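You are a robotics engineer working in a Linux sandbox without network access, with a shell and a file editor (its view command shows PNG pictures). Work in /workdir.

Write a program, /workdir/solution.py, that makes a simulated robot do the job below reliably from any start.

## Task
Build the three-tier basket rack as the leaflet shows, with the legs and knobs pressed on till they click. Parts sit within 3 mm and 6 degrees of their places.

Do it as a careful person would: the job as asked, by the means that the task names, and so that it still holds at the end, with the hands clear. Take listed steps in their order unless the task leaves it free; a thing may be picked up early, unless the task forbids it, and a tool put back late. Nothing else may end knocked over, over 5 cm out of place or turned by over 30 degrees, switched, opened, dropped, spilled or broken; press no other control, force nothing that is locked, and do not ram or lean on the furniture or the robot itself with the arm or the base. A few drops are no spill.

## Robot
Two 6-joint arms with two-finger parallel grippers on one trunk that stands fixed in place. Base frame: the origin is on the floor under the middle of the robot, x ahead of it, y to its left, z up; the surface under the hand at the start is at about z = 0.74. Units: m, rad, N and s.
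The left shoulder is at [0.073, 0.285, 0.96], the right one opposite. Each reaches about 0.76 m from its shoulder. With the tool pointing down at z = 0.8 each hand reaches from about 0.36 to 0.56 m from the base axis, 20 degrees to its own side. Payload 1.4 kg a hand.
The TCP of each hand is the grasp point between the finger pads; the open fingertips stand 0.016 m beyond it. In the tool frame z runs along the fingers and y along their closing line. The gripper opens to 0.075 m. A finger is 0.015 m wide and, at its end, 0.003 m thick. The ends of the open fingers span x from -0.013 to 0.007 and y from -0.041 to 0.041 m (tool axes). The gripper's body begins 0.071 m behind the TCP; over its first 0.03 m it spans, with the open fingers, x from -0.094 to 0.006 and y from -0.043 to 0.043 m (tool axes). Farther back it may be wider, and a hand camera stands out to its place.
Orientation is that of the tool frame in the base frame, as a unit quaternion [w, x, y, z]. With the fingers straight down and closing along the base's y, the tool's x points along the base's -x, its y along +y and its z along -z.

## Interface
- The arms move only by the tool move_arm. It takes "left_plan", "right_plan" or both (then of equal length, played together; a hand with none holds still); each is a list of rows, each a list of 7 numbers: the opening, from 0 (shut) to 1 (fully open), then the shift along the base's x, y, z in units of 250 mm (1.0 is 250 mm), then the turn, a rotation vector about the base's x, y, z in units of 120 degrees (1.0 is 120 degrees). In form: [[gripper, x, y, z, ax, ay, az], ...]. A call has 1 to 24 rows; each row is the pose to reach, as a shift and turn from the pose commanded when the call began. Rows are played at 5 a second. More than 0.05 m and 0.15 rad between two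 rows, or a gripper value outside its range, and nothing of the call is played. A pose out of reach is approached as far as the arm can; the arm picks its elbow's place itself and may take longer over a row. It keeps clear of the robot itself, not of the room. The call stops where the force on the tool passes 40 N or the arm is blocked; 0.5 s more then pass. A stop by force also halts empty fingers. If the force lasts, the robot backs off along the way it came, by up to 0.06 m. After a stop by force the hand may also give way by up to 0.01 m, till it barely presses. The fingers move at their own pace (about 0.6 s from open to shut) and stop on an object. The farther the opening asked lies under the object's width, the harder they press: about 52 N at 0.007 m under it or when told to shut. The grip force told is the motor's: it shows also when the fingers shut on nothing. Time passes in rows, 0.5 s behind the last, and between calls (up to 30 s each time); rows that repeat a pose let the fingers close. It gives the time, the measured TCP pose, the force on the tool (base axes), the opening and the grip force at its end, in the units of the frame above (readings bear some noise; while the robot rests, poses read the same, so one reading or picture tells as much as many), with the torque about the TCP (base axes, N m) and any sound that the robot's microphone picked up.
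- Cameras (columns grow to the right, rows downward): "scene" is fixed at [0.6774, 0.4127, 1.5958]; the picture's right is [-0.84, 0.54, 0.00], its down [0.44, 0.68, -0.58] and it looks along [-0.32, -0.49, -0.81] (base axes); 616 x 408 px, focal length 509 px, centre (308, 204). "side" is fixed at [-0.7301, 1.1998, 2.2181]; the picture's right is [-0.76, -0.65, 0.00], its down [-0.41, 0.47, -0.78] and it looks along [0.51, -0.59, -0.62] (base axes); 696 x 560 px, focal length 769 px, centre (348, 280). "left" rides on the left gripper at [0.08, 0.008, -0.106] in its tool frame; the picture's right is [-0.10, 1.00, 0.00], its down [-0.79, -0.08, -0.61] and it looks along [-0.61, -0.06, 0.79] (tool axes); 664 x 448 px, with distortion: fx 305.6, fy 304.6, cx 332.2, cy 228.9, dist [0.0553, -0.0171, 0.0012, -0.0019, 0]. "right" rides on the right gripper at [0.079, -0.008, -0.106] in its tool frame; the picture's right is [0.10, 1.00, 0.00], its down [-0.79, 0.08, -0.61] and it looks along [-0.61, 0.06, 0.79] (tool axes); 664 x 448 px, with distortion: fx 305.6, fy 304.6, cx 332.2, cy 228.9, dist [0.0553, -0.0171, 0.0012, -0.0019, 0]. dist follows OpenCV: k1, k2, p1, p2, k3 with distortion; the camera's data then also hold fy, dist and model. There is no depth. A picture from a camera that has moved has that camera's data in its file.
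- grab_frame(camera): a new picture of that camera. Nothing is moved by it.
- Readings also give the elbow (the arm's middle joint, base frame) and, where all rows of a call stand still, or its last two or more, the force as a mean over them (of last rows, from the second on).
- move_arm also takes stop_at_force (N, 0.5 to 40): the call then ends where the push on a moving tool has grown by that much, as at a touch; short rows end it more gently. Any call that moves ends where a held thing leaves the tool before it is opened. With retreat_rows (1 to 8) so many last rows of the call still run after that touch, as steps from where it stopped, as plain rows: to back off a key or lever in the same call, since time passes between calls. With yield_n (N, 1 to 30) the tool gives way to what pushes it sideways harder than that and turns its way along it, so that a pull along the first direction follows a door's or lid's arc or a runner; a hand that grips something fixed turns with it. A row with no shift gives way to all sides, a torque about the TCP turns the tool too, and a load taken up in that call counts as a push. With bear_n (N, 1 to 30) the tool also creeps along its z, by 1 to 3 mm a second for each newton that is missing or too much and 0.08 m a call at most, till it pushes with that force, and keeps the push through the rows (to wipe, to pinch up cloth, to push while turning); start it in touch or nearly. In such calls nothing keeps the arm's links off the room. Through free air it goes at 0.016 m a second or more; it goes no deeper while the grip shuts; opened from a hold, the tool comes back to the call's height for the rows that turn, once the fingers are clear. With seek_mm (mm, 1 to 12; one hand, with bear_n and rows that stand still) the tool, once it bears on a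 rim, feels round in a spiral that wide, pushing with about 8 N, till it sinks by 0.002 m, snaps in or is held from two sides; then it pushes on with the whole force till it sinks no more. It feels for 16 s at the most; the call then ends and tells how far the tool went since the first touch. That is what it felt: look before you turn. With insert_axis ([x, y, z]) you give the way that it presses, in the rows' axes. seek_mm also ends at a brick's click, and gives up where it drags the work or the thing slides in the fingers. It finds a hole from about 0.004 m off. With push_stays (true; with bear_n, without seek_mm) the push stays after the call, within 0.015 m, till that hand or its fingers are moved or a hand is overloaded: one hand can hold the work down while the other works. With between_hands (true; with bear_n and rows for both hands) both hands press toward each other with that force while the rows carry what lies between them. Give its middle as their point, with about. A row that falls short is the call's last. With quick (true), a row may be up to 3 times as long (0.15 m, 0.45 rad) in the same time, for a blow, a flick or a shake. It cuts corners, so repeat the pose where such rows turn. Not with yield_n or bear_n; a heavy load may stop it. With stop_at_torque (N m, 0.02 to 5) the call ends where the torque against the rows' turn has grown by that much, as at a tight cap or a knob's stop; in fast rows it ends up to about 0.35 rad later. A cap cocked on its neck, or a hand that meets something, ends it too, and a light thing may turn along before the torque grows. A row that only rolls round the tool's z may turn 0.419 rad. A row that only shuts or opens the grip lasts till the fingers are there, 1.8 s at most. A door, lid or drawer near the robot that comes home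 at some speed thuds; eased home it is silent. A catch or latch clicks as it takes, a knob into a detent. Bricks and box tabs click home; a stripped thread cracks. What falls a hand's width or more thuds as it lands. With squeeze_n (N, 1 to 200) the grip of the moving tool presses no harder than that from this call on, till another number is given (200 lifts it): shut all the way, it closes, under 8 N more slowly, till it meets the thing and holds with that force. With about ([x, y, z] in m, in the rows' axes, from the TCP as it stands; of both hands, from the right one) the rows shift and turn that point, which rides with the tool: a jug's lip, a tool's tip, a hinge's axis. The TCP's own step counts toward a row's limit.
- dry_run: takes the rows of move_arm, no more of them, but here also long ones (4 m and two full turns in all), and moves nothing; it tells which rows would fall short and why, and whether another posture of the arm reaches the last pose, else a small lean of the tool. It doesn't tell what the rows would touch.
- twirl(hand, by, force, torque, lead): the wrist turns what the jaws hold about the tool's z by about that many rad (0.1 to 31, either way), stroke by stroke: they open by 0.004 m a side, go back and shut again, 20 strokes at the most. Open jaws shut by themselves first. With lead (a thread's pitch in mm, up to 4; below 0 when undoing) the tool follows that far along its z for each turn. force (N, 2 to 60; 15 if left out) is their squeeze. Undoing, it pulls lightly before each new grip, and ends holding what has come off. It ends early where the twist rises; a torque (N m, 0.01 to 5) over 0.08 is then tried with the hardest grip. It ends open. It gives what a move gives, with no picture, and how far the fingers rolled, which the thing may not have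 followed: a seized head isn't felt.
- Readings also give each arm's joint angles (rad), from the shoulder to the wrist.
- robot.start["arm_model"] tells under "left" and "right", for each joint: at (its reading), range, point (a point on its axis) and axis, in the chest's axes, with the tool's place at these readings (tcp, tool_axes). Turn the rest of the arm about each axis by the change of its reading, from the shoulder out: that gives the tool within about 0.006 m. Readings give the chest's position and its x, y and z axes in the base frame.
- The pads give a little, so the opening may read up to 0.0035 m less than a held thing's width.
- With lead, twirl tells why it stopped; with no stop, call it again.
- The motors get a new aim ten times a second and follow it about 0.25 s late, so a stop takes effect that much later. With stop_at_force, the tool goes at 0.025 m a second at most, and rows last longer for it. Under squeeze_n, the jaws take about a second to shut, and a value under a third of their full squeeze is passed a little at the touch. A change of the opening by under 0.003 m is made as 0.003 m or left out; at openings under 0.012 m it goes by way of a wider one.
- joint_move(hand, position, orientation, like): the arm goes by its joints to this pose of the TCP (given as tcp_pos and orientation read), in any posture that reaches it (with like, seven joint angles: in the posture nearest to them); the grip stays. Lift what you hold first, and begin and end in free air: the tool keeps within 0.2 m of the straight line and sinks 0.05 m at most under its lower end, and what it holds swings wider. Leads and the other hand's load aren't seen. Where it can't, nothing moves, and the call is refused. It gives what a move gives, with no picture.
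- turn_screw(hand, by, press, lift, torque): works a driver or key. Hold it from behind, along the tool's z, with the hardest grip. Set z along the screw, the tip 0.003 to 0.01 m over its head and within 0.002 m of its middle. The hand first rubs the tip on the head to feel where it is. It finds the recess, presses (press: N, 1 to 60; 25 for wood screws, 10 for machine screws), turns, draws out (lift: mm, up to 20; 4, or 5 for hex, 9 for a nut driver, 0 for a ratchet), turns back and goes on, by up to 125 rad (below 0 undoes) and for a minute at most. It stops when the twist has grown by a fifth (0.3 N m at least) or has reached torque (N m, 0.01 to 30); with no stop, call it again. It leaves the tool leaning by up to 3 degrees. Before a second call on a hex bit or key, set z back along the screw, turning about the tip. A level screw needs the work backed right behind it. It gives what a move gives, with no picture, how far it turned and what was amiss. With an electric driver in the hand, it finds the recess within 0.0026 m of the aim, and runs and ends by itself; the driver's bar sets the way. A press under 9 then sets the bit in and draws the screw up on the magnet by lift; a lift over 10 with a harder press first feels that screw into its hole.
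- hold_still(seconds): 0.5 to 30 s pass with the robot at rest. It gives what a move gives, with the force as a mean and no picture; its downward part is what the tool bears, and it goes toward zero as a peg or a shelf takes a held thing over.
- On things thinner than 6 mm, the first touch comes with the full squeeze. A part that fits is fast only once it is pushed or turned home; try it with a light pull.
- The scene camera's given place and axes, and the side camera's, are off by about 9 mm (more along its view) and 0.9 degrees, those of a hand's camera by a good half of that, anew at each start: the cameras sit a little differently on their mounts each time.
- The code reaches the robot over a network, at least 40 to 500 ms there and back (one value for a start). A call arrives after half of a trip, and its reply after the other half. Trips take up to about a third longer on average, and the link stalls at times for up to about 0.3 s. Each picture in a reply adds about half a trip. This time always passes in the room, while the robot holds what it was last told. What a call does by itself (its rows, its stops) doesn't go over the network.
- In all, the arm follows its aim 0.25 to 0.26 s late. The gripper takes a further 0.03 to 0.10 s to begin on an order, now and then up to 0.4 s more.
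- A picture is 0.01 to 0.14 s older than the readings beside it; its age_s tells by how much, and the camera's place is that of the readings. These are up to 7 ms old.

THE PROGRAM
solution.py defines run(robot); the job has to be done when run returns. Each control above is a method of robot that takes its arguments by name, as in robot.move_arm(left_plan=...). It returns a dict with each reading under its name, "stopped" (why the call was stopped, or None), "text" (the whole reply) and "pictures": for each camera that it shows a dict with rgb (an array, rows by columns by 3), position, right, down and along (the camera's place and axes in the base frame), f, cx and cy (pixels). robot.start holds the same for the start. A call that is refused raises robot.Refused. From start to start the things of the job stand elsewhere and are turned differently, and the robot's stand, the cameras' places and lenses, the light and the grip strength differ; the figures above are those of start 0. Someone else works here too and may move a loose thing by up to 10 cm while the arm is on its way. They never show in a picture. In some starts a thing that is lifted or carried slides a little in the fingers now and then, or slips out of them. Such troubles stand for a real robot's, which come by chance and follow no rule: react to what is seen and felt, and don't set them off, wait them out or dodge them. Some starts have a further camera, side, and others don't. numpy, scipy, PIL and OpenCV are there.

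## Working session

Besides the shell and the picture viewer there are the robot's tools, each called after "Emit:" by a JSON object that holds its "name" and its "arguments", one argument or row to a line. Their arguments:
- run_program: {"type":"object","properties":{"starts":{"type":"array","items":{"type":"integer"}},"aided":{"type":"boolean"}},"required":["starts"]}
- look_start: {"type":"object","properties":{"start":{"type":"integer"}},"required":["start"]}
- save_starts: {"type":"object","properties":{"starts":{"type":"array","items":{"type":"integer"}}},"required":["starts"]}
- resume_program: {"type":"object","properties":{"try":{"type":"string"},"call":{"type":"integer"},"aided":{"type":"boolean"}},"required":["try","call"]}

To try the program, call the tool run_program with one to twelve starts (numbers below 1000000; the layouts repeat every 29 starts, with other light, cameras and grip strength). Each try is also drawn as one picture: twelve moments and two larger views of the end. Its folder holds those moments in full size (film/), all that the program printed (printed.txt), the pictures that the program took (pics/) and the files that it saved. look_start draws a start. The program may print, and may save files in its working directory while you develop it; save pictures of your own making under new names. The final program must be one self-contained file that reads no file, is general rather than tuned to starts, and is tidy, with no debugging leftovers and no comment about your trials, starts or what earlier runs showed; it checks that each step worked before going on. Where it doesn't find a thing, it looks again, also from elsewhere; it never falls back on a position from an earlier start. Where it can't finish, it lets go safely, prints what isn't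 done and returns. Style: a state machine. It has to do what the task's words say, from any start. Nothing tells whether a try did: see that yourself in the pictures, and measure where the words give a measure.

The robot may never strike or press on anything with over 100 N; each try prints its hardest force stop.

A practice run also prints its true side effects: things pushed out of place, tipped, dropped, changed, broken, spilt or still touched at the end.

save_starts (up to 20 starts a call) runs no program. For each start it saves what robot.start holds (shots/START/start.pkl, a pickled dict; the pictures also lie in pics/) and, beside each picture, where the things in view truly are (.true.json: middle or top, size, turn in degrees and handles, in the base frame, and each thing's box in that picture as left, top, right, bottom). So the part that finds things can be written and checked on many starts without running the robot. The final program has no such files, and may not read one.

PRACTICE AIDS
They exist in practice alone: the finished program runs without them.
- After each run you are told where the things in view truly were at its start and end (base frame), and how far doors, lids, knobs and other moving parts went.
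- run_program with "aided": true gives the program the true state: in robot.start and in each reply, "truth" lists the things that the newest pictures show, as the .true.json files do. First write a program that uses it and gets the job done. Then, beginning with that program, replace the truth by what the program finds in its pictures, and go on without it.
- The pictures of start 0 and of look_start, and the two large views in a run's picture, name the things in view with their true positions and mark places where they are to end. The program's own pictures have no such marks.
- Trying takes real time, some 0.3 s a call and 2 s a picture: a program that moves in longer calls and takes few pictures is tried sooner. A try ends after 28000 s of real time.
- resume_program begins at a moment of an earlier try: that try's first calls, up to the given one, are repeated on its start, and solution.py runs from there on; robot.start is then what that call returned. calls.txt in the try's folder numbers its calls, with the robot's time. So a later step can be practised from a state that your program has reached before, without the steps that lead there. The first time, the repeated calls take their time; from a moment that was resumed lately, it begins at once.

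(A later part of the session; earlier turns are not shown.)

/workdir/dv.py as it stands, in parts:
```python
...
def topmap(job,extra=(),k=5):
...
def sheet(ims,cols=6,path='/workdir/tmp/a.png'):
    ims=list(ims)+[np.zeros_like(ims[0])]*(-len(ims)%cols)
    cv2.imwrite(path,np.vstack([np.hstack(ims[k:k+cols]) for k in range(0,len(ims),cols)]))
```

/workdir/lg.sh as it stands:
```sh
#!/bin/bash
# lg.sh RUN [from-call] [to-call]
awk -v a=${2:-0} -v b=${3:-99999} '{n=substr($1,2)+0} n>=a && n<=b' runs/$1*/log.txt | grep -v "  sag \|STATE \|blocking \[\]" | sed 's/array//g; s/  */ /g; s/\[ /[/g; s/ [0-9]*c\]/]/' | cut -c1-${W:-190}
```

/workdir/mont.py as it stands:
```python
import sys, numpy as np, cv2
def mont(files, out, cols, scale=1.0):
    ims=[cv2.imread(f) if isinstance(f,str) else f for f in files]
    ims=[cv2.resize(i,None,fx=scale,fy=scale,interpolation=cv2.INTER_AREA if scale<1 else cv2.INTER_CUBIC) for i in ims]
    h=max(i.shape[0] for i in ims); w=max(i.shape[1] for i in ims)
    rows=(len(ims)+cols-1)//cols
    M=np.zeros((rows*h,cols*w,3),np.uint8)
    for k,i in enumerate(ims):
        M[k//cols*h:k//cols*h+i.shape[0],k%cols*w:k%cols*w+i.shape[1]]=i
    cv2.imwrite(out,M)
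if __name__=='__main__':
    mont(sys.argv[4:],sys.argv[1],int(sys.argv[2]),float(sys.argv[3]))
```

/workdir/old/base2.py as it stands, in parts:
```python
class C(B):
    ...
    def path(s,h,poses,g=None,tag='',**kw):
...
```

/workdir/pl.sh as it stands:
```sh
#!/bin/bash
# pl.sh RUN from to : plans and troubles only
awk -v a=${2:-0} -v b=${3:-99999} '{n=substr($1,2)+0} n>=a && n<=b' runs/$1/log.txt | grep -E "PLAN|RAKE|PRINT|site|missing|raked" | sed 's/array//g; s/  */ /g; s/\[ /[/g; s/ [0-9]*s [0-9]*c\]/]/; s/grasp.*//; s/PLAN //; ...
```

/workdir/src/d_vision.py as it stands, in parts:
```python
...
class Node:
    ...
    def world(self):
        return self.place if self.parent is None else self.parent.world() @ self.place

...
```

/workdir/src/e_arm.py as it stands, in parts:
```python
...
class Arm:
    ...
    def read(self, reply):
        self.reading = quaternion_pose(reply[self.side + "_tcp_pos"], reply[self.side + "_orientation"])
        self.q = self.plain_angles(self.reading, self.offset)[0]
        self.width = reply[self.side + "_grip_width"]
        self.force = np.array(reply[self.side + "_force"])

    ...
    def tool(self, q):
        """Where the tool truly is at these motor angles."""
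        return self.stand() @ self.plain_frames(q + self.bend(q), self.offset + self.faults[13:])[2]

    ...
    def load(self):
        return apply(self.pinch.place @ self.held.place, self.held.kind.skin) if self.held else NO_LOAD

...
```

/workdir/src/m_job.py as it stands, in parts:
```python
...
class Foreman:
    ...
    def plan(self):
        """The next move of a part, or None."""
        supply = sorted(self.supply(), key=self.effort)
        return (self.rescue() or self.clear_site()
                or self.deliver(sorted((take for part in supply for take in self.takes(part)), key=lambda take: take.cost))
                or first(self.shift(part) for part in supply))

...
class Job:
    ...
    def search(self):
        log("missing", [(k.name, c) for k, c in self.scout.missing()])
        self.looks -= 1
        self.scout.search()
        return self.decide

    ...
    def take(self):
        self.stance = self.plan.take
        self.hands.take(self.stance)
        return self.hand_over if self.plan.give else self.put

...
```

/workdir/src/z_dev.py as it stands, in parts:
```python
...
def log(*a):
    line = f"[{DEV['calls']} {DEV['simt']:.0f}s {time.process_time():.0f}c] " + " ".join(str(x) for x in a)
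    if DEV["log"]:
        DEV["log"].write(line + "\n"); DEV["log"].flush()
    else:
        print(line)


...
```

```bash
cd /workdir; W=170 ./lg.sh 029_start101 339 347; W=170 ./lg.sh 029_start101 374 381;  W=170 ./lg.sh 029_start101 455 471; W=170 ./lg.sh 029_start101 601 675; ls runs/029_start101/dev | grep -E "v03[34]|v06[0-9]" | head -50
```

```text
[339 868s] rack shown 0.85 score 0.68 edges 0.71 [([-0.59, 0.21, 0. , 0. , -0. , 0.05]), ([0.15, -0.05, -0.58, -0.02, 0.05, -0. ]), ([-0.01, -0.02, 0.06, 0.06, 0.02, 0. ]
[339 868s] CHECK divider shown 0.73 score 0.81 edges 0.97 [-0.67 -0.28 0.68 -0.34 -0.19 0.03]
[339 868s] PLAN white leg l c0.7 at[562. 351. 760.] tilt9 -> pass l c0.4 at[394. 153. 885.] tilt44 r c0.6 at[367. 142. 893.] tilt52 -> SEAT r c0.3 at[485. -104. 934.] til
[342 879s] focus leg shown 1.00 score 0.94 edges 0.88 [-0.49 0.6 0. 0. 0. -0.07] [0. 0. -1.45 0.04 -0.12 0. ]
[342 879s] restance [-0.49 0.62 0. 0. 0. -0.07]
[343 883s] at grasp [-2.86 0.66 33.56 0.66 0.14 0.71]
[344 885s] closed 0.0 20.0
[346 888s] PRINT the fingers didn't get the leg
[346 888s] PLAN white leg r c0.6 at[395. -183. 760.] tilt0 -> pass r c0.1 at[366. 178. 835.] tilt71 l c0.7 at[373. 208. 865.] tilt57 -> SEAT l c0.3 at[485. 78. 933.] tilt
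[374 960s] PLAN white leg l c0.7 at[561. 352. 760.] tilt9 -> pass l c0.3 at[353. 177. 865.] tilt27 r c0.5 at[332. 155. 871.] tilt57 -> SEAT r c0.3 at[486. -106. 934.] til
[376 967s] focus leg shown 1.00 score 0.93 edges 0.85 [-0.35 -0.03 0. 0. 0. 0.07] [0. 0. -1.08 -0. -0.13 -0. ]
[376 967s] restance [-0.36 -0.06 0. -0. -0. 0.07]
[377 971s] at grasp [-5.48 0.4 32.64 0.82 0.59 0.88]
[378 972s] closed 0.0 20.0
[380 976s] PRINT the fingers didn't get the leg
[380 976s] PLAN white leg r c0.7 at[541. -371. 760.] tilt0 -> pass r c0.5 at[318. -171. 905.] tilt16 l c0.7 at[289. -165. 898.] tilt59 -> SEAT l c0.6 at[486. -103. 933.] 
[455 1159s] PRINT the fingers didn't get the leg
[455 1159s] aside leg 6.404895339144403
[455 1159s] PLAN white leg l c1.4 at[525. 354. 757.] tilt36 -> SEAT l c3.0 at[358. -105. 941.] tilt54 grasp [7. 0. 57.] [-0.81 0. -0.59]
[457 1163s] focus leg shown 1.00 score 0.93 edges 0.90 [2.29 -0.24 -0. -0. -0. 0.14] [-0. 0. 0.08 0.01 0.04 0. ]
[457 1163s] restance [2.28 -0.39 0. 0. -0. 0.14]
[458 1167s] at grasp [0.17 -0.14 0.45 -0.07 -0.27 -0.21]
[459 1168s] closed 18.3 20.0
[463 1180s] held leg shown 0.55 score 0.84 edges 0.94 [-0.54 -0.21 0.38 -0.07 -0.07 -0.24]
[463 1180s] rack shown 0.59 score 0.72 edges 0.80 [([0.66, 1.08, -0. , -0. , 0. , -0.05]), ([-0.17, -0.27, 1.49, 0.13, -0.15, -0. ]), ([-0.03, 0.02, -0.17, -0.09, -0.06, 
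[465 1184s] held leg shown 0.55 score 0.82 edges 0.93 [0.06 -0.02 -0.13 -0.01 0.01 -0.03]
[465 1184s] rack shown 0.60 score 0.75 edges 0.83 [([0.44, 0.57, 0. , -0. , 0. , -0.15]), ([-0.11, -0.14, -0.56, -0.02, -0.19, 0. ]), ([-0.02, 0.01, 0.06, -0.23, -0.02, -
[465 1184s] aligned [-0.55 -0.35 -1.3 -0.04 -0.13 0. ]
[466 1187s] down 0.0 [0.6 -0.52 3.11 0.04 -0.23 0. ] [-1.3 -1.2 3.3]
[467 1190s] nudged [0.67 -0.61 3.8 -0.6 -0.6 0. ] [0.6 -3. 0.7]
[468 1190s] rack shown 0.61 score 0.88 edges 0.96 [([-0.15, -0.4 , 0. , -0. , -0. , 0.05]), ([0.04, 0.1 , -2.79, 0.06, 0.16, 0. ]), ([0.01, -0. , 0.31, 0.03, -0.23, 0. ])
[468 1190s] seen [0.5 -0.09 0.61 -0.33 -0.31 0. ]
[469 1194s] TEXT heard: snap
[469 1194s] pressed 19 1 [-0.2 0.93 -0.64 -0.3 -0. -0. ]
[471 1197s] PLAN red basket r c0.9 at[708. -373. 770.] tilt45 -> SEAT r c0.9 at[422. 81. 973.] tilt45 grasp [93. 3. 30.] [0. -0.71 -0.71]
[601 1505s] PLAN blue cup r c0.6 at[424. -341. 768.] tilt18 -> SEAT r c0.6 at[423. -142. 972.] tilt18 grasp [-3. -17. 28.] [0.31 0. -0.95]
[604 1513s] focus cup shown 0.93 score 0.87 edges 0.79 [-1.48 2.19 -0. 0. -0. 0.29] [0. -0. 0.32 -0.17 0.49 0. ]
[604 1513s] restance [-1.47 2.27 0. -0. -0. 0.29]
[605 1517s] at grasp [-0.03 -0.69 1.44 -0.19 -0.17 -0.02]
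[606 1518s] closed 2.1 3.0
[610 1527s] held cup shown 0.59 score 0.85 edges 0.82 [0.25 0.28 -0.8 0.09 -0.24 0.38]
[610 1527s] rack shown 0.20 score 0.68 edges 0.55 [([-0.16, -0.91, 0. , 0. , -0. , 0.16]), ([0.04, 0.23, -0.39, -0.01, 0.01, -0.01]), ([0.03, -0. , 0.04, 0.01, -0.02, 0. 
[612 1531s] held cup shown 0.59 score 0.84 edges 0.81 [0.18 -0.09 -0.4 -0.14 -0.33 0.05]
[612 1531s] rack shown 0.21 score 0.74 edges 0.67 [([0.9 , -0.22, -0. , 0. , 0. , -0.41]), ([-0.22, 0.06, 0.4 , -0. , 0.02, 0.03]), ([0.01, 0.02, -0.04, 0.01, 0.04, -0.01
[612 1531s] aligned [-0.9 0.14 -1.66 0.26 -0.23 -0.04]
[613 1535s] down 0.0 [0.54 2.59 -0.09 0.03 -0.1 -0.19] [7. 3.6 3.5]
[614 1538s] nudged [0.01 2.04 0.65 0.12 -0.34 -0.05] [-1.8 -0.6 -2.3]
[615 1538s] held cup shown 0.48 score 0.89 edges 0.90 [0.05 0.04 0.01 -0.04 -0.26 -0.03]
[615 1538s] rack shown 0.21 score 0.65 edges 0.53 [([0., 0., 0., 0., 0., 0.]), ([0., 0., 0., 0., 0., 0.]), ([0., 0., 0., 0., 0., 0.])]
[616 1542s] PRINT the red basket isn't where it was
[619 1547s] refound 0 0.7879311113091525 [1.2 1.44 -0. 0.11 -0.18 -0.11]
[619 1547s] PLAN blue cup r c0.0 at[292. -337. 1067.] tilt11 -> SEAT r c0.5 at[424. -142. 973.] tilt17 grasp [-3. -17. 28.] [0.3 0. -0.95]
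[621 1553s] held cup shown 0.60 score 0.88 edges 0.87 [-0.16 0.07 0.23 0.19 0.44 -0.1 ]
[621 1553s] rack shown 0.19 score 0.75 edges 0.66 [([0.25, 0.04, -0. , 0. , 0. , -0.32]), ([-0.06, -0.01, 1.27, -0.08, -0.01, 0.01]), ([-0. , 0.01, -0.14, -0.01, 0.2 , -0
[623 1557s] held cup shown 0.59 score 0.84 edges 0.79 [0.07 -0.05 -0.12 -0.26 -0.1 0.13]
[623 1557s] rack shown 0.21 score 0.66 edges 0.60 [([0.75, -0.51, -0. , 0. , -0. , -0.43]), ([-0.19, 0.13, 0.2 , -0.01, 0.04, 0.03]), ([0.01, 0.02, -0.02, 0.03, 0.03, -0.
[623 1557s] aligned [0.28 1.7 -1.73 0.61 -0.19 -0.01]
[625 1561s] held cup shown 0.59 score 0.86 edges 0.83 [0.02 -0.04 -0.09 0. 0.02 -0.03]
[625 1561s] rack shown 0.21 score 0.63 edges 0.56 [([-0.26, 0.77, -0. , 0. , 0. , 0.07]), ([0.06, -0.19, 0.53, -0.05, -0.02, -0.01]), ([-0.02, -0.01, -0.06, -0.01, 0.09, 
[625 1561s] aligned [0.88 -0.16 -0.62 -0.02 -0.02 0.01]
[626 1565s] down 0.0 [-0.56 1.94 0.41 -0.25 -0.11 -0.14] [3.6 1.1 3.6]
[627 1568s] nudged [-0.18 1.49 -0.04 -0.16 -0.35 -0. ] [-0.6 -0.7 -0.3]
[628 1568s] held cup shown 0.48 score 0.89 edges 0.90 [0.05 0.05 -0.01 0.08 -0.37 -0.07]
[628 1568s] rack shown 0.21 score 0.67 edges 0.57 [([0.41, 0.22, -0. , -0. , 0. , -0.44]), ([-0.1 , -0.05, 0.21, 0.1 , -0.05, 0.02]), ([-0.01, 0.01, -0.02, -0.05, -0.08, 
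[628 1568s] seen [0.24 0.91 -0.28 -0.1 -0.86 0.22]
[631 1572s] rack shown 0.28 score 0.68 edges 0.60 [([-0.15, 0.3 , -0. , 0. , -0. , -0.09]), ([0.04, -0.07, 0.47, -0.07, 0.14, -0. ]), ([-0.01, -0. , -0.05, 0.14, 0.11, -0
[631 1572s] CHECK cup shown 0.80 score 0.95 edges 0.93 [-0.13 1.21 -0.48 1.83 -0.27 0.34]
[631 1572s] PLAN blue cup r c1.2 at[574. -476. 771.] tilt45 -> SEAT r c2.4 at[440. 98. 975.] tilt45 grasp [-17. 3. 31.] [-0.71 0. -0.71]
[633 1579s] focus cup shown 1.00 score 0.79 edges 0.78 [1.44 0.66 0. -0. 0. 0.1 ] [-0. -0. -1.28 0.18 -0.34 -0. ]
[633 1579s] restance [1.46 0.68 0. -0. -0. 0.1 ]
[634 1583s] at grasp [-1.68 0.79 -0.96 0.14 -0.05 -0.09]
[635 1585s] closed 42.3 43.1
[639 1596s] held cup shown 0.59 score 0.79 edges 0.84 [-0.38 0.35 -0.1 0.41 -0.04 0.05]
[639 1596s] rack shown 0.14 score 0.56 edges 0.64 [([1.55, -1.42, 0. , 0. , -0. , -1.28]), ([-0.39, 0.35, -1.5 , 0.14, 0.07, -0.01]), ([0.04, 0.04, 0.17, 0.06, -0. , -0.0
[641 1600s] held cup shown 0.59 score 0.78 edges 0.82 [0.02 0. -0.06 -0.02 0.02 -0.04]
[641 1600s] rack shown 0.12 score 0.65 edges 0.84 [([-0.55, -2.82, 0. , 0. , 0. , 0.52]), ([-0.09, -0.01, -0.26, -0.1 , -0.11, -0.02]), ([-0. , 0.01, 0.03, -0.11, 0.12, 0
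[641 1600s] aligned [1.23 6.81 0.22 0.85 -0.28 -0.3 ]
[643 1604s] held cup shown 0.59 score 0.73 edges 0.76 [0.01 -0. 0.02 -0.02 0.02 0.01]
[643 1604s] rack shown 0.12 score 0.64 edges 0.79 [([-1.28, -2.06, 0. , 0. , -0. , 0.26]), ([-0.01, 0.02, -0.22, -0.01, 0. , -0.01]), ([0. , 0. , 0.02, 0. , 0.03, 0.01])]
[643 1604s] aligned [0.83 6.14 1.97 0.57 -0.03 -0.11]
[645 1608s] held cup shown 0.58 score 0.75 edges 0.78 [-0.01 -0.01 -0.01 0.07 -0.01 0.01]
[645 1608s] rack shown 0.12 score 0.65 edges 0.84 [([-1.2 , -3.51, 0. , 0. , 0. , 0.2 ]), ([-0.06, 0.02, -0.17, -0.04, -0.09, -0.01]), ([0. , 0.01, 0.02, -0.09, 0.06, 0.0
[645 1608s] aligned [1.12 6.67 -0.15 0.63 -0.28 -0.23]
[646 1613s] down 0.0 [2.93 7.64 14.15 2.81 -1.9 0.25] [3.5 8. 4.9]
[647 1616s] nudged [0.83 5.62 10.07 2. -1.14 0.39] [-2.4 -4.5 -2.7]
[648 1619s] wiggled [-1.37 2.27 9.51 1.31 -1.05 -0.04] [-2.4 -3.4 -2.7]
[649 1622s] wiggled [3.44 2.26 7.65 0.85 -0.54 0.51] [1.9 4.4 2.2]
[650 1624s] wiggled [1.56 -1.04 7.49 1.09 -0.9 0.24] [0.8 2. 0.6]
[651 1627s] wiggled [0.35 1.07 3.56 -0.06 -0.04 -0.02] [-0.6 -0.7 -0.1]
[653 1630s] held cup shown 0.27 score 0.83 edges 0.91 [-0.01 0.02 0.09 0.03 0.04 -0.01]
[653 1630s] rack shown 0.21 score 0.18 edges 0.30 [([0., 0., 0., 0., 0., 0.]), ([0., 0., 0., 0., 0., 0.]), ([0., 0., 0., 0., 0., 0.])]
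[654 1634s] PRINT the red basket isn't where it was
[657 1641s] refound 0 0.7505582333267754 [-4.43 -21.53 0. -0.08 -0.17 2.18]
[657 1641s] PLAN blue cup r c0.0 at[289. -336. 1067.] tilt11 -> SEAT r c0.7 at[429. 67. 974.] tilt45 grasp [-15. 3. 30.] [-0.71 -0.01 -0.71]
[660 1650s] held cup shown 0.64 score 0.76 edges 0.81 [0.54 0.01 0.18 0.2 -2.64 -0.06]
[660 1650s] rack shown 0.18 score 0.70 edges 0.66 [([-0.89, -0.53, 0. , 0. , -0. , -0.53]), ([0.22, 0.13, -0.14, -0.08, -0.02, 0.03]), ([0.01, -0.03, 0.02, -0.01, 0.1 , -
[662 1654s] held cup shown 0.64 score 0.67 edges 0.70 [-0. -0.14 -0.11 0.2 -0.13 0.14]
[662 1654s] rack shown 0.14 score 0.66 edges 0.59 [([-0.69, -0.58, -0. , 0. , 0. , 0.09]), ([0.17, 0.14, 0.77, -0.08, -0.05, 0.01]), ([0.01, -0.02, -0.09, -0.04, 0.03, 0.
[662 1654s] aligned [2.36 0.73 8.16 0.14 -1.48 -0.38]
[664 1658s] held cup shown 0.64 score 0.65 edges 0.69 [-0.05 0.16 0.12 -0.04 0.02 -0.17]
[664 1658s] rack shown 0.12 score 0.81 edges 0.74 [([2.69, 1.81, -0. , 0. , 0. , 0.46]), ([-0.04, -0.01, 0.11, -0.18, -0.03, -0.01]), ([-0. , 0. , -0.01, -0.02, 0.17, 0.0
[664 1658s] aligned [0.38 -0.83 8.01 0.32 -1.47 -0.13]
[666 1662s] held cup shown 0.64 score 0.69 edges 0.75 [-0. -0.02 0. -0.08 0. 0.07]
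[666 1662s] rack shown 0.13 score 0.78 edges 0.70 [([0.58, 1.94, -0. , 0. , 0. , 0.27]), ([-0.02, -0.02, 0.15, -0.1 , -0.02, -0.01]), ([-0. , 0. , -0.02, -0.02, 0.09, 0.0
[666 1662s] aligned [2.92 -2.49 7.24 0.19 -0.71 -0.18]
[667 1666s] down 0.0 [5.63 3.99 26.8 2.6 -2.98 -0.18] [0.3 3.9 9.8]
[668 1669s] nudged [5.65 4.15 26. 2.06 -3.37 -0.02] [-3. 0.5 8. ]
[669 1672s] wiggled [-7.56 -5.76 3.27 -1.37 2.03 -0.22] [-1.9 -3.7 -1.3]
[671 1675s] held cup shown 0.24 score 0.89 edges 0.94 [-0. -0.02 -0.02 -0.01 -0.02 0.01]
[671 1675s] rack shown 0.11 score 0.75 edges 0.76 [([0.18, -1.25, 0. , -0. , 0. , 1.21]), ([-0.05, 0.31, -0.09, 0.13, -0. , -0.03]), ([0.04, 0. , 0.01, -0.01, -0.12, 0.03
[671 1675s] seen [1.49 -2.11 -0.44 -0.1 -0.01 -1.52]
[674 1679s] rack shown 0.21 score 0.82 edges 0.77 [([-0.47, -0.55, 0. , 0. , -0. , -1.28]), ([0.12, 0.14, -0.26, -0.02, 0.11, 0.04]), ([0.01, -0.01, 0.03, 0.12, 0.04, -0.
[674 1679s] CHECK cup shown 0.60 score 0.86 edges 0.81 [-2.02 -0.58 -1.46 -1.52 -0.25 -0.04]
[675 1685s] PRINT The rack is built.
v0336_64.jpg
v0339_65.jpg
v0342_66.jpg
v0349_67.jpg
v0604_133.jpg
v0610_134.jpg
v0612_135.jpg
v0615_136.jpg
v0621_137.jpg
v0623_138.jpg
v0625_139.jpg
v0628_140.jpg
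v0631_141.jpg
v0633_142.jpg
v0639_143.jpg
v0641_144.jpg
v0643_145.jpg
v0645_146.jpg
v0653_147.jpg
v0660_148.jpg
v0662_149.jpg
v0664_150.jpg
v0666_151.jpg
v0671_152.jpg
v0674_153.jpg
```

```bash
cd /workdir; cat > tmp/v.py <<'E'
exec(open('dv.py').read())
import glob
d='runs/029_start101/dev/'
ims=[cv2.resize(cv2.imread(f),(560,378)) for f in [d+'v0342_66.jpg']+sorted(glob.glob(d+'v0457*'))+[d+'v0639_143.jpg',d+'v0645_146.jpg']]
sheet(ims,2)
E
python3 tmp/v.py; grep -n "side effect" -A6 runs/029_start101/*.txt | head -20; ls runs/029_start101; grep -E "^\[(343|344|377) " runs/029_start101/log.txt
```

```text
calls.txt
dev
film
film.png
log.txt
pics
printed.txt
solution.py
[343 883s 121c] at grasp [-2.86  0.66 33.56  0.66  0.14  0.71]
[344 885s 121c] closed 0.0 20.0
[377 971s 128c] at grasp [-5.48  0.4  32.64  0.82  0.59  0.88]
```

View /workdir/tmp/a.png

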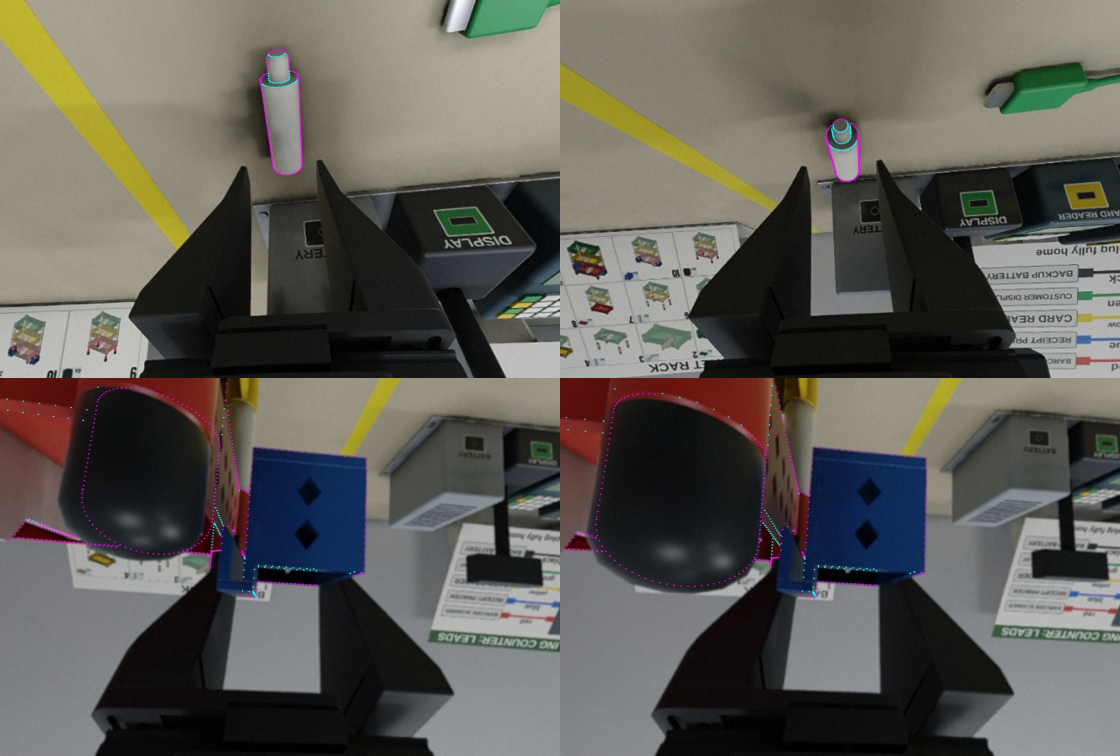

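```bash
cd /workdir; cat > tmp/v.py <<'E'
exec(open('dv.py').read())
job,st=load('029_start101',339,'take')
a=topmap(job,[job.plan.take.tool[:3,3]],k=5)
print(job.world.near,job.world.right)
job2,st=load('029_start101',96,'take')
b=topmap(job2,k=5)
sc=cv2.imread(sorted(glob.glob('runs/029_start101/pics/*scene.png'))[0])
sc=cv2.resize(sc,(a.shape[1],int(408*a.shape[1]/616)))
cv2.imwrite('tmp/a.png',np.vstack([a,b,sc]))
E
python3 tmp/v.py; cat src/e_arm.py | head -120
```

```text
0.3300000000000001 -0.72


# ---------------------------------------------------------------- the arms

OPEN = 0.075
# What parts the true tool from the motors' readings: six joint offsets, the sag of two wrist joints, the shift and
# lean of the arm's foot, and the shift of the TCP. These are the values expected before anything has been seen.
FAULT_MEAN = np.array([0, 6, 0, 0, 0, 0, 10, 4.5, 0, 0, 0, 0, -14, 0, 0, 0]) * 1e-3
FAULT_SPREAD = np.array([5, 7, 5, 40, 22, 30, 3, 2, 8, 4, 3, 4, 5, 1, 0.5, 1]) * 1e-3
JOINT_PLAY = np.array([2.2, 0.8, 0.8, 1.2, 1.0, 0.8]) * 1e-3
STIFFNESS = np.array([80.0, 80.0, 80.0, 10.0, 10.0, 10.0])
FRICTION = np.array([4, 14, 9, 11, 7, 6]) * 1e-3
STRAIGHTEST = 0.11
SAG = np.array([0, 4, -3, 5.5, 0, 0]) * 1e-3


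def hand_balls():
    """Balls (x, y, z, radius, side) that fill the gripper; those with a side ride on that finger."""
    balls = []
    for z, step in ((13.2, 3.5), (9, 4.5), (4, 6), (-2, 7), (-10, 8), (-20, 10), (-32, 13), (-46, 17), (-60, 22)):
        back, front, inner, outer = (np.interp(z, FINGER[:, 0], FINGER[:, k]) for k in range(1, 5))
        radius = max((outer - inner) / 2, 1.6) + max(0.0, -z - 15) * 0.06
        for x in np.linspace(back + radius * 0.7, front - radius * 0.7, round((front - back - radius) / step) + 1):
            balls += [(x, side * (inner + radius), z, radius, side) for side in (-1, 1)]
    balls += [(x, y, -84, 23, 0) for x in (-80, -56, -32, -8) for y in (-29, 0, 29)]
    balls += [(-44, 0, z, 42, 0) for z in (-110, -140, -175)]
    balls += [(-80, 0, -112, 25, 0), (82, 0, -110, 28, 0), (50, 0, -116, 16, 0), (28, 0, -118, 16, 0), (6, 0, -120, 16, 0)]
    return np.array(balls) * [MM, MM, MM, MM, 1]


HAND = hand_balls()
LINK_RADII = np.array([52, 52, 52, 48, 48, 48, 50, 60, 54, 54]) * MM
NO_LOAD = np.zeros((0, 3))


def gripper_balls(tools, opening):
    """Centres of the gripper's balls for an array of tool poses."""
    centres = HAND[:, :3] + np.multiply.outer(np.multiply.outer(opening, HAND[:, 4]) / 2, EY)
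    return centres @ np.swapaxes(tools[..., :3, :3], -1, -2) + tools[..., None, :3, 3]


class Arm:
    """One arm. Its angles are azimuth, three pitches, swing and roll: R = Rz Ry Ry Ry Rx Rz."""

    def __init__(self, side, start):
        self.side = side
        model, real = start["arm_model"][side], [0, 1, 3, 4, 5, 6]
        chest = np.array(start["chest position"])
        point, axis = np.array(model["point"])[real] + chest, unit(np.array(model["axis"], float)[real])
        tool = pose(np.array(model["tcp"]) + chest, Rotation.from_matrix(np.array(model["tool_axes"]).T).as_matrix())
        hub = point[5] + axis[5] * ((point[4] - point[5]) @ axis[5])
        self.foot = np.append(point[0, :2], point[1, 2])
        self.lengths = np.linalg.norm(np.diff([self.foot, point[1], point[2], point[3], hub], axis=0), axis=1)
        self.offset = tool[:3, :3].T @ (tool[:3, 3] - hub)
        self.faults = FAULT_MEAN.copy()
        at = self.plain_angles(tool, self.offset)[0]
        signs = np.sign((self.jacobian(at)[3:].T * axis).sum(1))
        spans = np.array(model["range"])[real] - np.array(model["at"])[real][:, None]
        self.limits = np.sort(at[:, None] + signs[:, None] * spans, axis=1)
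        self.limits[2, 0] = STRAIGHTEST
        self.read(start)
        self.aim = self.q.copy()
        self.opening = self.width
        self.trim, self.sag = np.eye(4), SAG
        self.adrift = False
        self.node = Node(self.tool(self.q))
        self.pinch = Node(np.eye(4), self.node)
        self.mount = self.held = self.grasp = self.other = None
        out = np.sign(self.foot[1])
        self.parking = self.solve(pose((0.29, out * 0.34, 1.07), turns(out * 0.17, 2) @ turns(2.95, 1)))[0]

    def read(self, reply):
        self.reading = quaternion_pose(reply[self.side + "_tcp_pos"], reply[self.side + "_orientation"])
        self.q = self.plain_angles(self.reading, self.offset)[0]
        self.width = reply[self.side + "_grip_width"]
        self.force = np.array(reply[self.side + "_force"])

    def plain_frames(self, q, offset):
        """Shoulder, elbow, wrist and hub points, the wrist's axes and the tool's pose, for an array of angles."""
        out = np.stack([np.cos(q[..., 0]), np.sin(q[..., 0]), np.zeros_like(q[..., 0])], -1)
        points = [self.foot + self.lengths[0] * out]
        pitches = np.cumsum(q[..., 1:4], -1)
        for k in range(3):
            pitch = pitches[..., k, None]
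            points.append(points[-1] + self.lengths[k + 1] * (np.sin(pitch) * out + np.cos(pitch) * EZ))
        wrist = turns(q[..., 0], 2) @ turns(pitches[..., 2], 1)
        axes = wrist @ turns(q[..., 4], 0) @ turns(q[..., 5], 2)
        return points, wrist, poses(points[-1] + axes @ offset, axes)

    def plain_angles(self, tools, offset, straightest=0.0):
        """Angles for an array of tool poses, and how far the elbow could still stretch."""
        hub = tools[..., :3, 3] - tools[..., :3, :3] @ offset - self.foot
        azimuth = np.arctan2(hub[..., 1], hub[..., 0])
        m = turns(-azimuth, 2) @ tools[..., :3, :3]
        pitch = np.arctan2(m[..., 0, 2], m[..., 2, 2]) % (2 * math.pi)
        near, upper, fore, link = self.lengths
        x = np.hypot(hub[..., 0], hub[..., 1]) - near - link * np.sin(pitch)
        z = hub[..., 2] - link * np.cos(pitch)
        elbow = np.arccos(np.clip((x * x + z * z - upper ** 2 - fore ** 2) / (2 * upper * fore), -1, math.cos(straightest)))
        shoulder = np.arctan2(x, z) - np.arctan2(fore * np.sin(elbow), upper + fore * np.cos(elbow))
        return np.stack([azimuth, shoulder, elbow, pitch - shoulder - elbow, -np.arcsin(np.clip(m[..., 1, 2], -1, 1)),
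                         np.arctan2(m[..., 1, 0], m[..., 1, 1])], -1), upper + fore - np.hypot(x, z)

    def commanded(self, q):
        return self.plain_frames(q, self.offset)[2]

    def bend(self, q):
        """How far the links stand from what the motors read."""
        pitch = q[..., 1:4].sum(-1)
        bend = np.zeros(q.shape) + self.faults[:6]
        bend[..., 3] += self.faults[6] * np.sin(pitch)
        bend[..., 4] += self.faults[7] * np.sin(q[..., 4]) * np.cos(pitch)
        return bend

    def stand(self):
        lean = rot(np.append(self.faults[11:13], 0))
        return pose(self.foot + self.faults[8:11] - lean @ self.foot, lean)

    def tool(self, q):
        """Where the tool truly is at these motor angles."""
```

View /workdir/tmp/a.png

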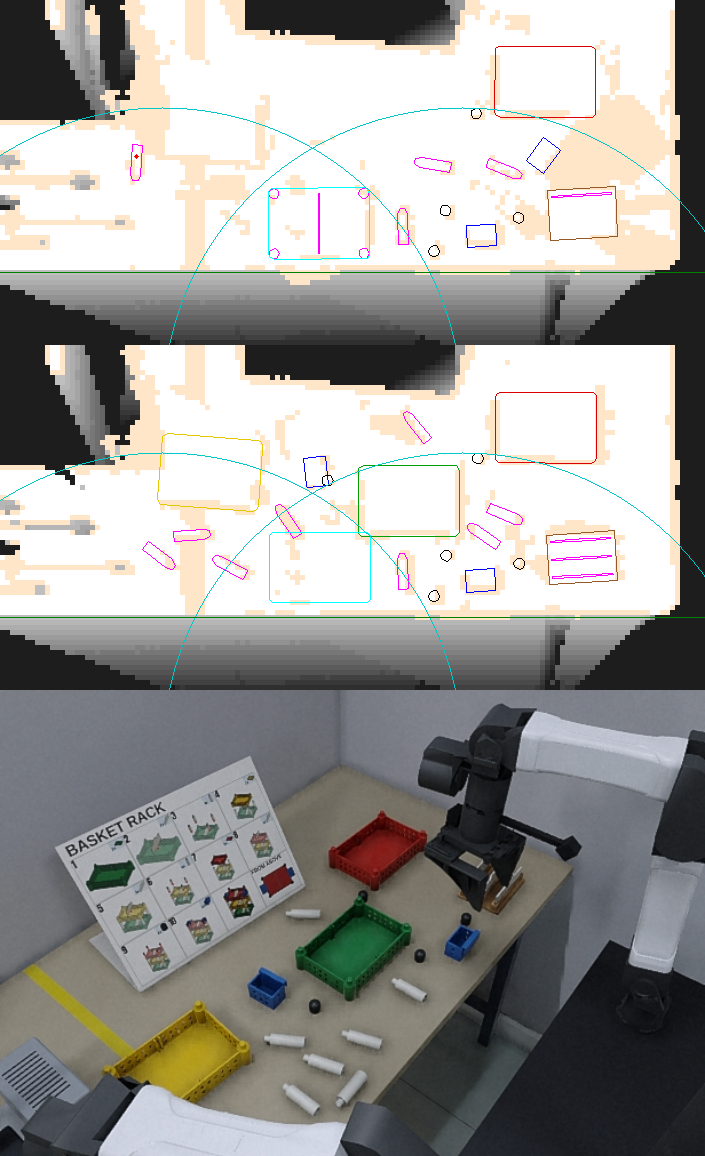

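```bash
cd /workdir; for s in 112 98 99 107; do echo == $s; grep -h "PRINT" runs/029_start$s/log.txt | cut -c1-130; done; echo; grep -h "pass fit" runs/029*/log.txt | awk '{print $(NF-4), $(NF-2), $NF}' | sort -k3 -n | head -12; grep -n "pass fit" runs/029_start112/log.txt runs/029_start98/log.txt | cut -c1-170
```

```text
== 112
[305 728s 98c] PRINT the right hand can't make out the leg
[363 871s 107c] PRINT the leg has slid in the fingers
[404 975s 118c] PRINT the right hand can't make out the leg
[600 1416s 151c] PRINT the red basket isn't where it was
[619 1457s 155c] PRINT The rack is built.
== 98
[242 614s 89c] PRINT the leg has slid in the fingers
[335 830s 111c] PRINT there is no room to grip the basket that way
[450 1096s 133c] PRINT the left hand can't make out the leg
[671 1588s 169c] PRINT The rack is built.
== 99
[67 187s 41c] PRINT the left arm was stopped: stopped in row 1 (left hand): the force on the tool passed its limit at 40 N (the re
[245 607s 99c] PRINT the leg has slid in the fingers
[437 1063s 147c] PRINT the leg has slid in the fingers
[628 1472s 184c] PRINT The rack is built.
== 107
[75 196s 46c] PRINT the leg can't be made out where it was
[394 1000s 163c] PRINT there is no room to grip the leg that way
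[466 1169s 179c] PRINT there is no room to grip the leg that way
[500 1253s 184c] PRINT the leg has slid in the fingers
[577 1419s 194c] PRINT the leg won't go on
[585 1435s 196c] PRINT the leg can't be made out where it was
[641 1567s 211c] PRINT the basket isn't on its seat
[807 1938s 246c] PRINT The rack is built.

0.89 0.44 0.50
0.90 0.62 0.50
0.90 0.40 0.58
0.80 0.67 0.61
0.88 0.57 0.67
0.90 0.27 0.69
0.87 0.79 0.70
0.89 0.70 0.71
0.90 0.45 0.73
0.89 0.80 0.75
0.90 0.50 0.76
0.84 0.67 0.79
runs/029_start112/log.txt:333:[305 728s 98c]   pass fit [-2.19  3.6   1.97 -0.   -0.07 -0.06] shown 0.25 score 0.44 edges 0.95
runs/029_start112/log.txt:340:[311 746s 99c]   pass fit [-3.89  2.    1.54 -0.05  0.02 -0.1 ] shown 0.89 score 0.77 edges 0.89
runs/029_start112/log.txt:371:[340 816s 104c]   pass fit [-2.72  2.53  3.13  0.76  0.34  0.28] shown 0.86 score 0.69 edges 0.86
runs/029_start112/log.txt:448:[404 975s 118c]   pass fit [0. 0. 0. 0. 0. 0.] shown 0.89 score 0.44 edges 0.50
runs/029_start98/log.txt:176:[214 548s 82c]   pass fit [-4.56 -2.67  1.79 -0.32 -0.01  0.17] shown 0.89 score 0.70 edges 0.71
runs/029_start98/log.txt:290:[302 757s 104c]   pass fit [ 2.12  3.72 -3.87 -0.1   0.04 -0.14] shown 0.90 score 0.67 edges 0.82
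runs/029_start98/log.txt:398:[395 962s 123c]   pass fit [-2.18 -2.75 -0.05  0.05  0.05 -0.02] shown 0.90 score 0.45 edges 0.73
runs/029_start98/log.txt:425:[420 1024s 127c]   pass fit [ 4.08  0.07 -5.19 -0.    0.05  0.33] shown 0.83 score 0.77 edges 0.90
runs/029_start98/log.txt:456:[450 1096s 133c]   pass fit [0. 0. 0. 0. 0. 0.] shown 0.90 score 0.62 edges 0.50
```

```bash
cd /workdir; ./pl.sh 029_start95 | head -60; cat > tmp/v.py <<'E'
exec(open('dv.py').read())
import glob
fs=sorted(glob.glob('runs/029_start95/dev/s*_decide.pk'))
print([os.path.basename(f)[1:5] for f in fs])
ims=[]
for f in (fs[0],fs[len(fs)//3]):
    job,st=load('029_start95',int(os.path.basename(f)[1:5]),'decide')
    ims.append(topmap(job,k=5))
cv2.imwrite('tmp/a.png',np.vstack(ims))
E
python3 tmp/v.py
```

```text
[24] site [0.46 -0.02] 90.0
[24] leg r c0.6 at[412 -73 760] tilt0 -> spot r c0.9 at[379 -290 760] tilt0 
[36] blue cup r c1.3 at[658 -128 772] tilt36 -> spot r c1.1 at[526 -387 772] tilt36 
[49] RAKE basket [731 -460] r c3.9 at[669 -446 783] tilt26 roll95 pull60 beyond57
[54] raked [10.11 -1.84 11.29 -0.63 -2.76 -0.1 ] [6.6 -2.5 -0.5]
   searches x1
[58] leg l c0.6 at[382 -5 760] tilt0 -> spot l c0.6 at[400 176 760] tilt0 
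[72] green basket r c0.4 at[516 -177 772] tilt9 -> spot r c0.4 at[457 -109 772] tilt9 
[89] RAKE leg [698 7] r c5.2 at[659 14 757] tilt44 roll97 pull60 beyond32
[94] raked [-0.46 1.48 -1.24 -0.23 -0.05 0.08] [3.9 2.2 0.1]
[96] RAKE leg [716 1] l c5.7 at[728 -4 762] tilt65 roll70 pull16 beyond26
[101] PRINT the leg can't be made out where it was
   searches x1
[104] RAKE leg [718 2] r c5.9 at[718 2 763] tilt56 roll96 pull16 beyond11
[111] raked [2.3 0.72 5.92 0.4 -1.16 -0.12] [13.2 5.5 -5.5]
   searches x2
[120] RAKE leg [708 -1] r c5.2 at[718 3 763] tilt56 roll96 pull35 beyond22
[127] raked [2.71 1.84 6.64 0.46 -0.87 0.02] [5.5 3.4 -2.9]
   searches x1
[133] RAKE leg [696 -3] r c4.1 at[703 0 756] tilt50 roll96 pull60 beyond18
[141] raked [6.24 5.07 14.87 1.21 -2.58 0.07] [8.6 3.7 -3.3]
[143] RAKE leg [672 -12] r c3.8 at[688 -4 757] tilt44 roll96 pull60 beyond27
[148] raked [2.06 2.87 6.58 0.48 -1.35 0.15] [6.9 3.6 -2.6]
[150] RAKE leg [625 -17] r c3.5 at[643 -8 757] tilt32 roll85 pull60 beyond27
[155] raked [3.5 1.83 5.98 0.82 -1.46 -0.07] [6.5 2 -2.5]
[157] leg r c2.4 at[580 -49 757] tilt36 -> spot r c2.1 at[560 -206 757] tilt36 
[160] PRINT there is no room to grip the leg that way
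[160] divider r c0.3 at[390 -473 784] tilt9 -> SEAT r c0.3 at[458 -13 782] tilt9 
[187] leg l c0.9 at[379 118 760] tilt27 -> SEAT l c1.2 at[512 82 834] tilt63 
[209] leg l c0.9 at[478 162 760] tilt27 -> SEAT l c1.3 at[514 -94 834] tilt63 
[230] leg r c0.9 at[386 -297 760] tilt27 -> SEAT r c1.2 at[390 68 814] tilt63 
[251] leg l c1.0 at[413 205 760] tilt27 -> SEAT l c1.2 at[392 -96 834] tilt63 
[270] black knob r c0.6 at[352 -100 762] tilt18 -> spot r c0.6 at[387 -309 762] tilt18 
[285] yellow basket l c0.6 at[626 244 771] tilt27 -> SEAT l c0.5 at[455 80 872] tilt27 
[310] divider r c0.5 at[424 -480 783] tilt27 -> SEAT r c0.4 at[456 -14 882] tilt27 
[335] leg r c0.7 at[457 -297 760] tilt0 -> P -> SEAT l c0.3 at[517 77 933] tilt27 
[362] leg l c0.6 at[449 300 760] tilt0 -> P -> SEAT r c0.3 at[515 -107 934] tilt27 
[387] leg l c0.6 at[513 222 760] tilt0 -> P -> SEAT r c0.2 at[395 -106 934] tilt18 
[416] PRINT there is no way to bring a leg to its place
   searches x7
[432] PRINT there is no way to bring a leg to its place
   searches x6
[446] PRINT there is no way to bring a leg to its place
   searches x8
[469] PRINT there is no way to bring a leg to its place
   searches x3
[476] PRINT there is no way to bring a leg to its place
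   searches x8
[497] PRINT no leg can be found
   searches x1
[499] PRINT there is no way to bring a leg to its place
   searches x8
[519] PRINT no leg can be found
   searches x3
[527] PRINT there is no way to bring a leg to its place
   searches x8
[549] PRINT no leg can be found
   searches x1
[553] PRINT there is no way to bring a leg to its place
   searches x8
['0024', '0036', '0049', '0056', '0058', '0072', '0089', '0096', '0101', '0104', '0113', '0117', '0120', '0129', '0133', '0143', '0150', '0157', '0160', '0187', '0209', '0230', '0251', '0270', '0285', '0310', '0335', '0362', '0387', '0416', '0418', '0421', '0423', '0425', '0427', '0430', '0432', '0434', '0437', '0439', '0441', '0443', '0446', '0450', '0452', '0455', '0458', '0460', '0464', '0467', '0469', '0471', '0474', '0476', '0479', '0481', '0483', '0485', '0488', '0491', '0494', '0497', '0499', '0501', '0504', '0506', '0509', '0512', '0514', '0517', '0519', '0522', '0525', '0527', '0530', '0533', '0535', '0537', '0539', '0543', '0546', '0549', '0553', '0556', '0559', '0561', '0563', '0565', '0567', '0570', '0573', '0576', '0578', '0581', '0584', '0586', '0589', '0591', '0594', '0596', '0598', '0600', '0603', '0606', '0609']
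```

View /workdir/tmp/a.png

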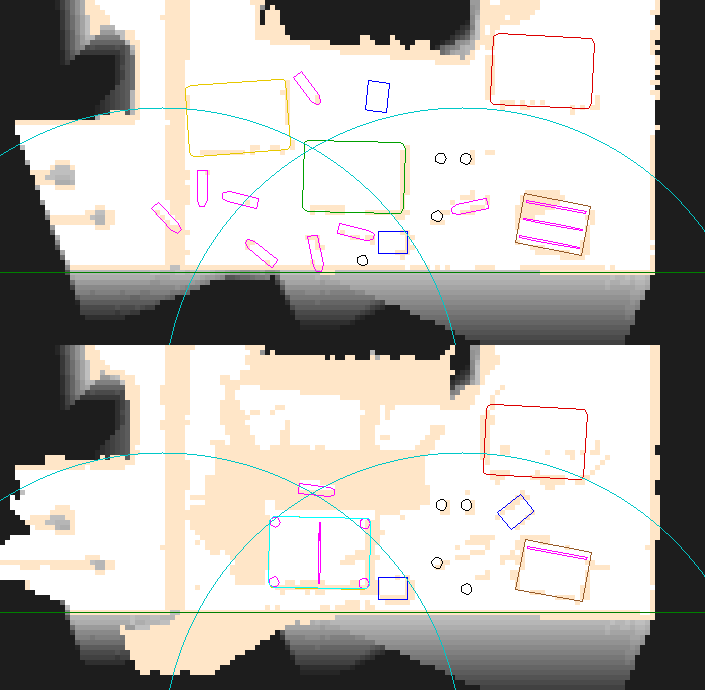

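```bash
cd /workdir; grep -h "slipped" runs/02[3-9]*/log.txt | wc -l; grep -l "slipped" runs/02[3-9]*/log.txt; python3 - <<'E'
import glob,re,numpy as np
rows=[]
for f in sorted(glob.glob('runs/02[89]*/log.txt')):
    last=None;kind=None
    for l in open(f):
        m=re.search(r'PLAN \w+ (\w+)',l)
        if m: kind=m[1]
        if ' aligned ' in l: last=(f[5:17],l.split()[0],kind,np.array(l.split('[')[2].strip(' ]\n').split(),float))
        if ' down ' in l and last: rows.append(last); last=None
print(len(rows))
for r in rows:
    if np.linalg.norm(r[3][:3])>4: print(r)
E
W=150 ./lg.sh 029_start107 466 520 | grep -v "rack shown"
```

```text
1
runs/024_start43/log.txt
428
('028_start67/', '[595', 'cup', array([ 0.48, -1.26, -4.15, -0.65,  0.28, -0.58]))
('028_start70/', '[248', 'leg', array([ 2.59,  3.51,  1.03,  2.23, -1.14,  0.  ]))
('028_start74/', '[591', 'knob', array([ 2.25,  0.87, -3.23, -0.42, -0.53, -0.  ]))
('029_start101', '[645', 'cup', array([ 1.12,  6.67, -0.15,  0.63, -0.28, -0.23]))
('029_start101', '[666', 'cup', array([ 2.92, -2.49,  7.24,  0.19, -0.71, -0.18]))
('029_start104', '[208', 'leg', array([ 1.36, -4.81, -0.16, -1.05, -0.74,  0.  ]))
('029_start106', '[153', 'leg', array([-0.94, -1.02, -5.15, -0.32,  0.45, -0.  ]))
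('029_start107', '[490', 'leg', array([ 3.84, -4.51,  8.12, -2.49, -1.88,  0.01]))
('029_start107', '[508', 'leg', array([ 2.21, -1.86,  8.77, -1.52, -1.17,  0.  ]))
('029_start107', '[523', 'leg', array([ 1.71, -0.89,  8.84, -1.47, -1.26, -0.  ]))
('029_start107', '[538', 'leg', array([-2.15,  3.05,  9.  , -1.87, -1.36, -0.  ]))
('029_start107', '[553', 'leg', array([ 2.69, -0.68,  8.1 , -1.64, -1.35, -0.01]))
('029_start107', '[568', 'leg', array([ 1.43, -8.06,  7.41, -2.4 , -0.88, -0.02]))
('029_start99/', '[297', 'leg', array([-2.08,  2.5 , -2.59,  0.23,  0.26,  0.  ]))
('029_start99/', '[321', 'basket', array([ 0.92, -1.63,  8.5 , -0.64, -0.39,  0.03]))
('029_start99/', '[539', 'knob', array([ 1.23,  0.68, -4.14,  0.12, -0.21, -0.  ]))
[466 1169s] focus leg shown 1.00 score 0.69 edges 0.75 [-35.62 -46.32 0. -0. -0. -179.91] [0. 0. -2.06 0.29 -0.16 -0. ]
[466 1169s] PRINT there is no room to grip the leg that way
[466 1169s] aside leg 6.66247713002294
[466 1169s] PLAN white leg r c1.9 at[594. -135. 758.] tilt27 -> pass r c0.3 at[326. 195. 875.] tilt42 l c0.7 at[329. 241. 868.] tilt68 -> SEAT l c0.3 
[468 1174s] focus leg shown 0.93 score 0.77 edges 0.77 [2.01 -1.06 0. 0. -0. 0.21] [0. 0. -0.92 0.05 -0.02 0. ]
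[468 1174s] restance [2. -1.05 0. 0. 0. 0.21]
[469 1178s] at grasp [1.18 -0.76 1.25 0.25 -0.67 -0.19]
[470 1179s] closed 18.599999999999998 20.0
[474 1189s] held leg shown 0.53 score 0.64 edges 0.58 [1.61 0.22 1.23 -0.27 -3.59 -0.33]
[476 1195s] pass fit [6.36 -5.82 -3.8 0.04 -0. -0.04] shown 0.80 score 0.67 edges 0.61
[477 1199s] at grasp [-1.2 -0.15 0.19 0.18 -0.35 -0.15]
[478 1200s] closed 18.599999999999998 20.0
[484 1218s] held leg shown 0.67 score 0.67 edges 0.68 [1.04 -0.11 -2.39 -0.36 4.11 0.22]
[486 1223s] held leg shown 0.67 score 0.67 edges 0.69 [-0.74 -0.11 1.08 -0.03 0.85 0.04]
[486 1223s] aligned [3.01 -3.28 8.62 -0.78 -1. 0. ]
[488 1226s] held leg shown 0.67 score 0.67 edges 0.67 [-0.48 -0.04 0.68 0.01 0.53 0. ]
[488 1226s] aligned [3.56 -4.15 8.39 -0.94 -0.93 0. ]
[490 1229s] held leg shown 0.68 score 0.74 edges 0.72 [0.57 0.05 0.29 0.12 -1.09 -0.08]
[490 1229s] aligned [3.84 -4.51 8.12 -2.49 -1.88 0.01]
[491 1233s] down 0.0 [9.78 -12.91 21.46 -3.32 -2.81 0.01] [0.5 -0.6 10.1]
[492 1236s] nudged [10.5 -12.4 21.77 -3.52 -2.84 0.01] [-5.4 7. 3.4]
[493 1239s] wiggled [6.89 -7.81 22.71 -2.39 -1.93 0.01] [1.7 -0.2 3.2]
[494 1242s] wiggled [6.82 -8.63 22.48 -1.15 -0.93 0. ] [-0.2 0.7 3.9]
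[495 1244s] wiggled [5.67 -9.22 22.71 -1.49 -1.54 0. ] [-0.6 1.8 2. ]
[496 1247s] wiggled [8.01 -7.1 22.58 -1.9 -1.27 0.01] [-3.4 3.3 -0.1]
[497 1247s] seen [10.15 -12.69 22.45 -2.01 -1.27 0. ]
[499 1250s] held leg shown 0.68 score 0.70 edges 0.71 [-2.53 0.01 0.62 -0.09 12.6 0.07]
[500 1253s] PRINT the leg has slid in the fingers
[500 1253s] PLAN white leg l c0.0 at[368. -95. 957.] tilt30 -> SEAT l c1.3 at[359. -85. 933.] tilt43 grasp [-3. 0. 49.] [0.68 -0.01 -0.74]
[502 1257s] held leg shown 0.68 score 0.70 edges 0.74 [-0.63 -0.05 0.45 -0.06 1.27 0.07]
[504 1261s] held leg shown 0.68 score 0.72 edges 0.76 [-1.66 -0.04 0.71 -0.08 4.29 0.09]
[504 1261s] aligned [1.65 -1.25 8.59 2.38 1.6 -0.01]
[506 1265s] held leg shown 0.68 score 0.74 edges 0.76 [0.04 -0.03 -0.03 -0.04 -0.02 0.05]
[506 1265s] aligned [2.1 -1.83 8.68 -1.46 -1.16 0. ]
[508 1268s] held leg shown 0.68 score 0.78 edges 0.76 [0. 0.01 0.01 0.01 0.05 -0.01]
[508 1268s] aligned [2.21 -1.86 8.77 -1.52 -1.17 0. ]
[509 1272s] down 0.0 [10.23 -14.48 23.77 -3.7 -2.66 0. ] [-0.6 1.5 10.3]
[510 1275s] nudged [10.15 -14.25 24.07 -3.77 -2.8 0. ] [-0.9 3.3 6.2]
[511 1277s] wiggled [6.91 -10.36 25. -2.76 -1.98 0. ] [2. -2. 3.]
[512 1280s] wiggled [6.84 -10.18 25.06 -1.77 -1.22 0. ] [1.3 -1.4 5.7]
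[513 1283s] wiggled [5.38 -10.09 24.93 -1.79 -1.68 0. ] [-1.3 1.9 0.4]
[514 1286s] wiggled [7.86 -8.19 25.1 -1.99 -1.27 0. ] [-0.5 0.2 2.9]
[515 1286s] seen [0.68 0.33 24.67 -2.04 -1.13 -0. ]
[517 1288s] held leg shown 0.68 score 0.71 edges 0.75 [-0.02 -0.01 -0.01 0.01 -0.09 -0.01]
[519 1292s] held leg shown 0.68 score 0.79 edges 0.76 [0.01 0. -0.01 -0. 0.02 0. ]
[519 1292s] aligned [1.73 -0.72 8.66 -1.25 -0.62 0. ]
```

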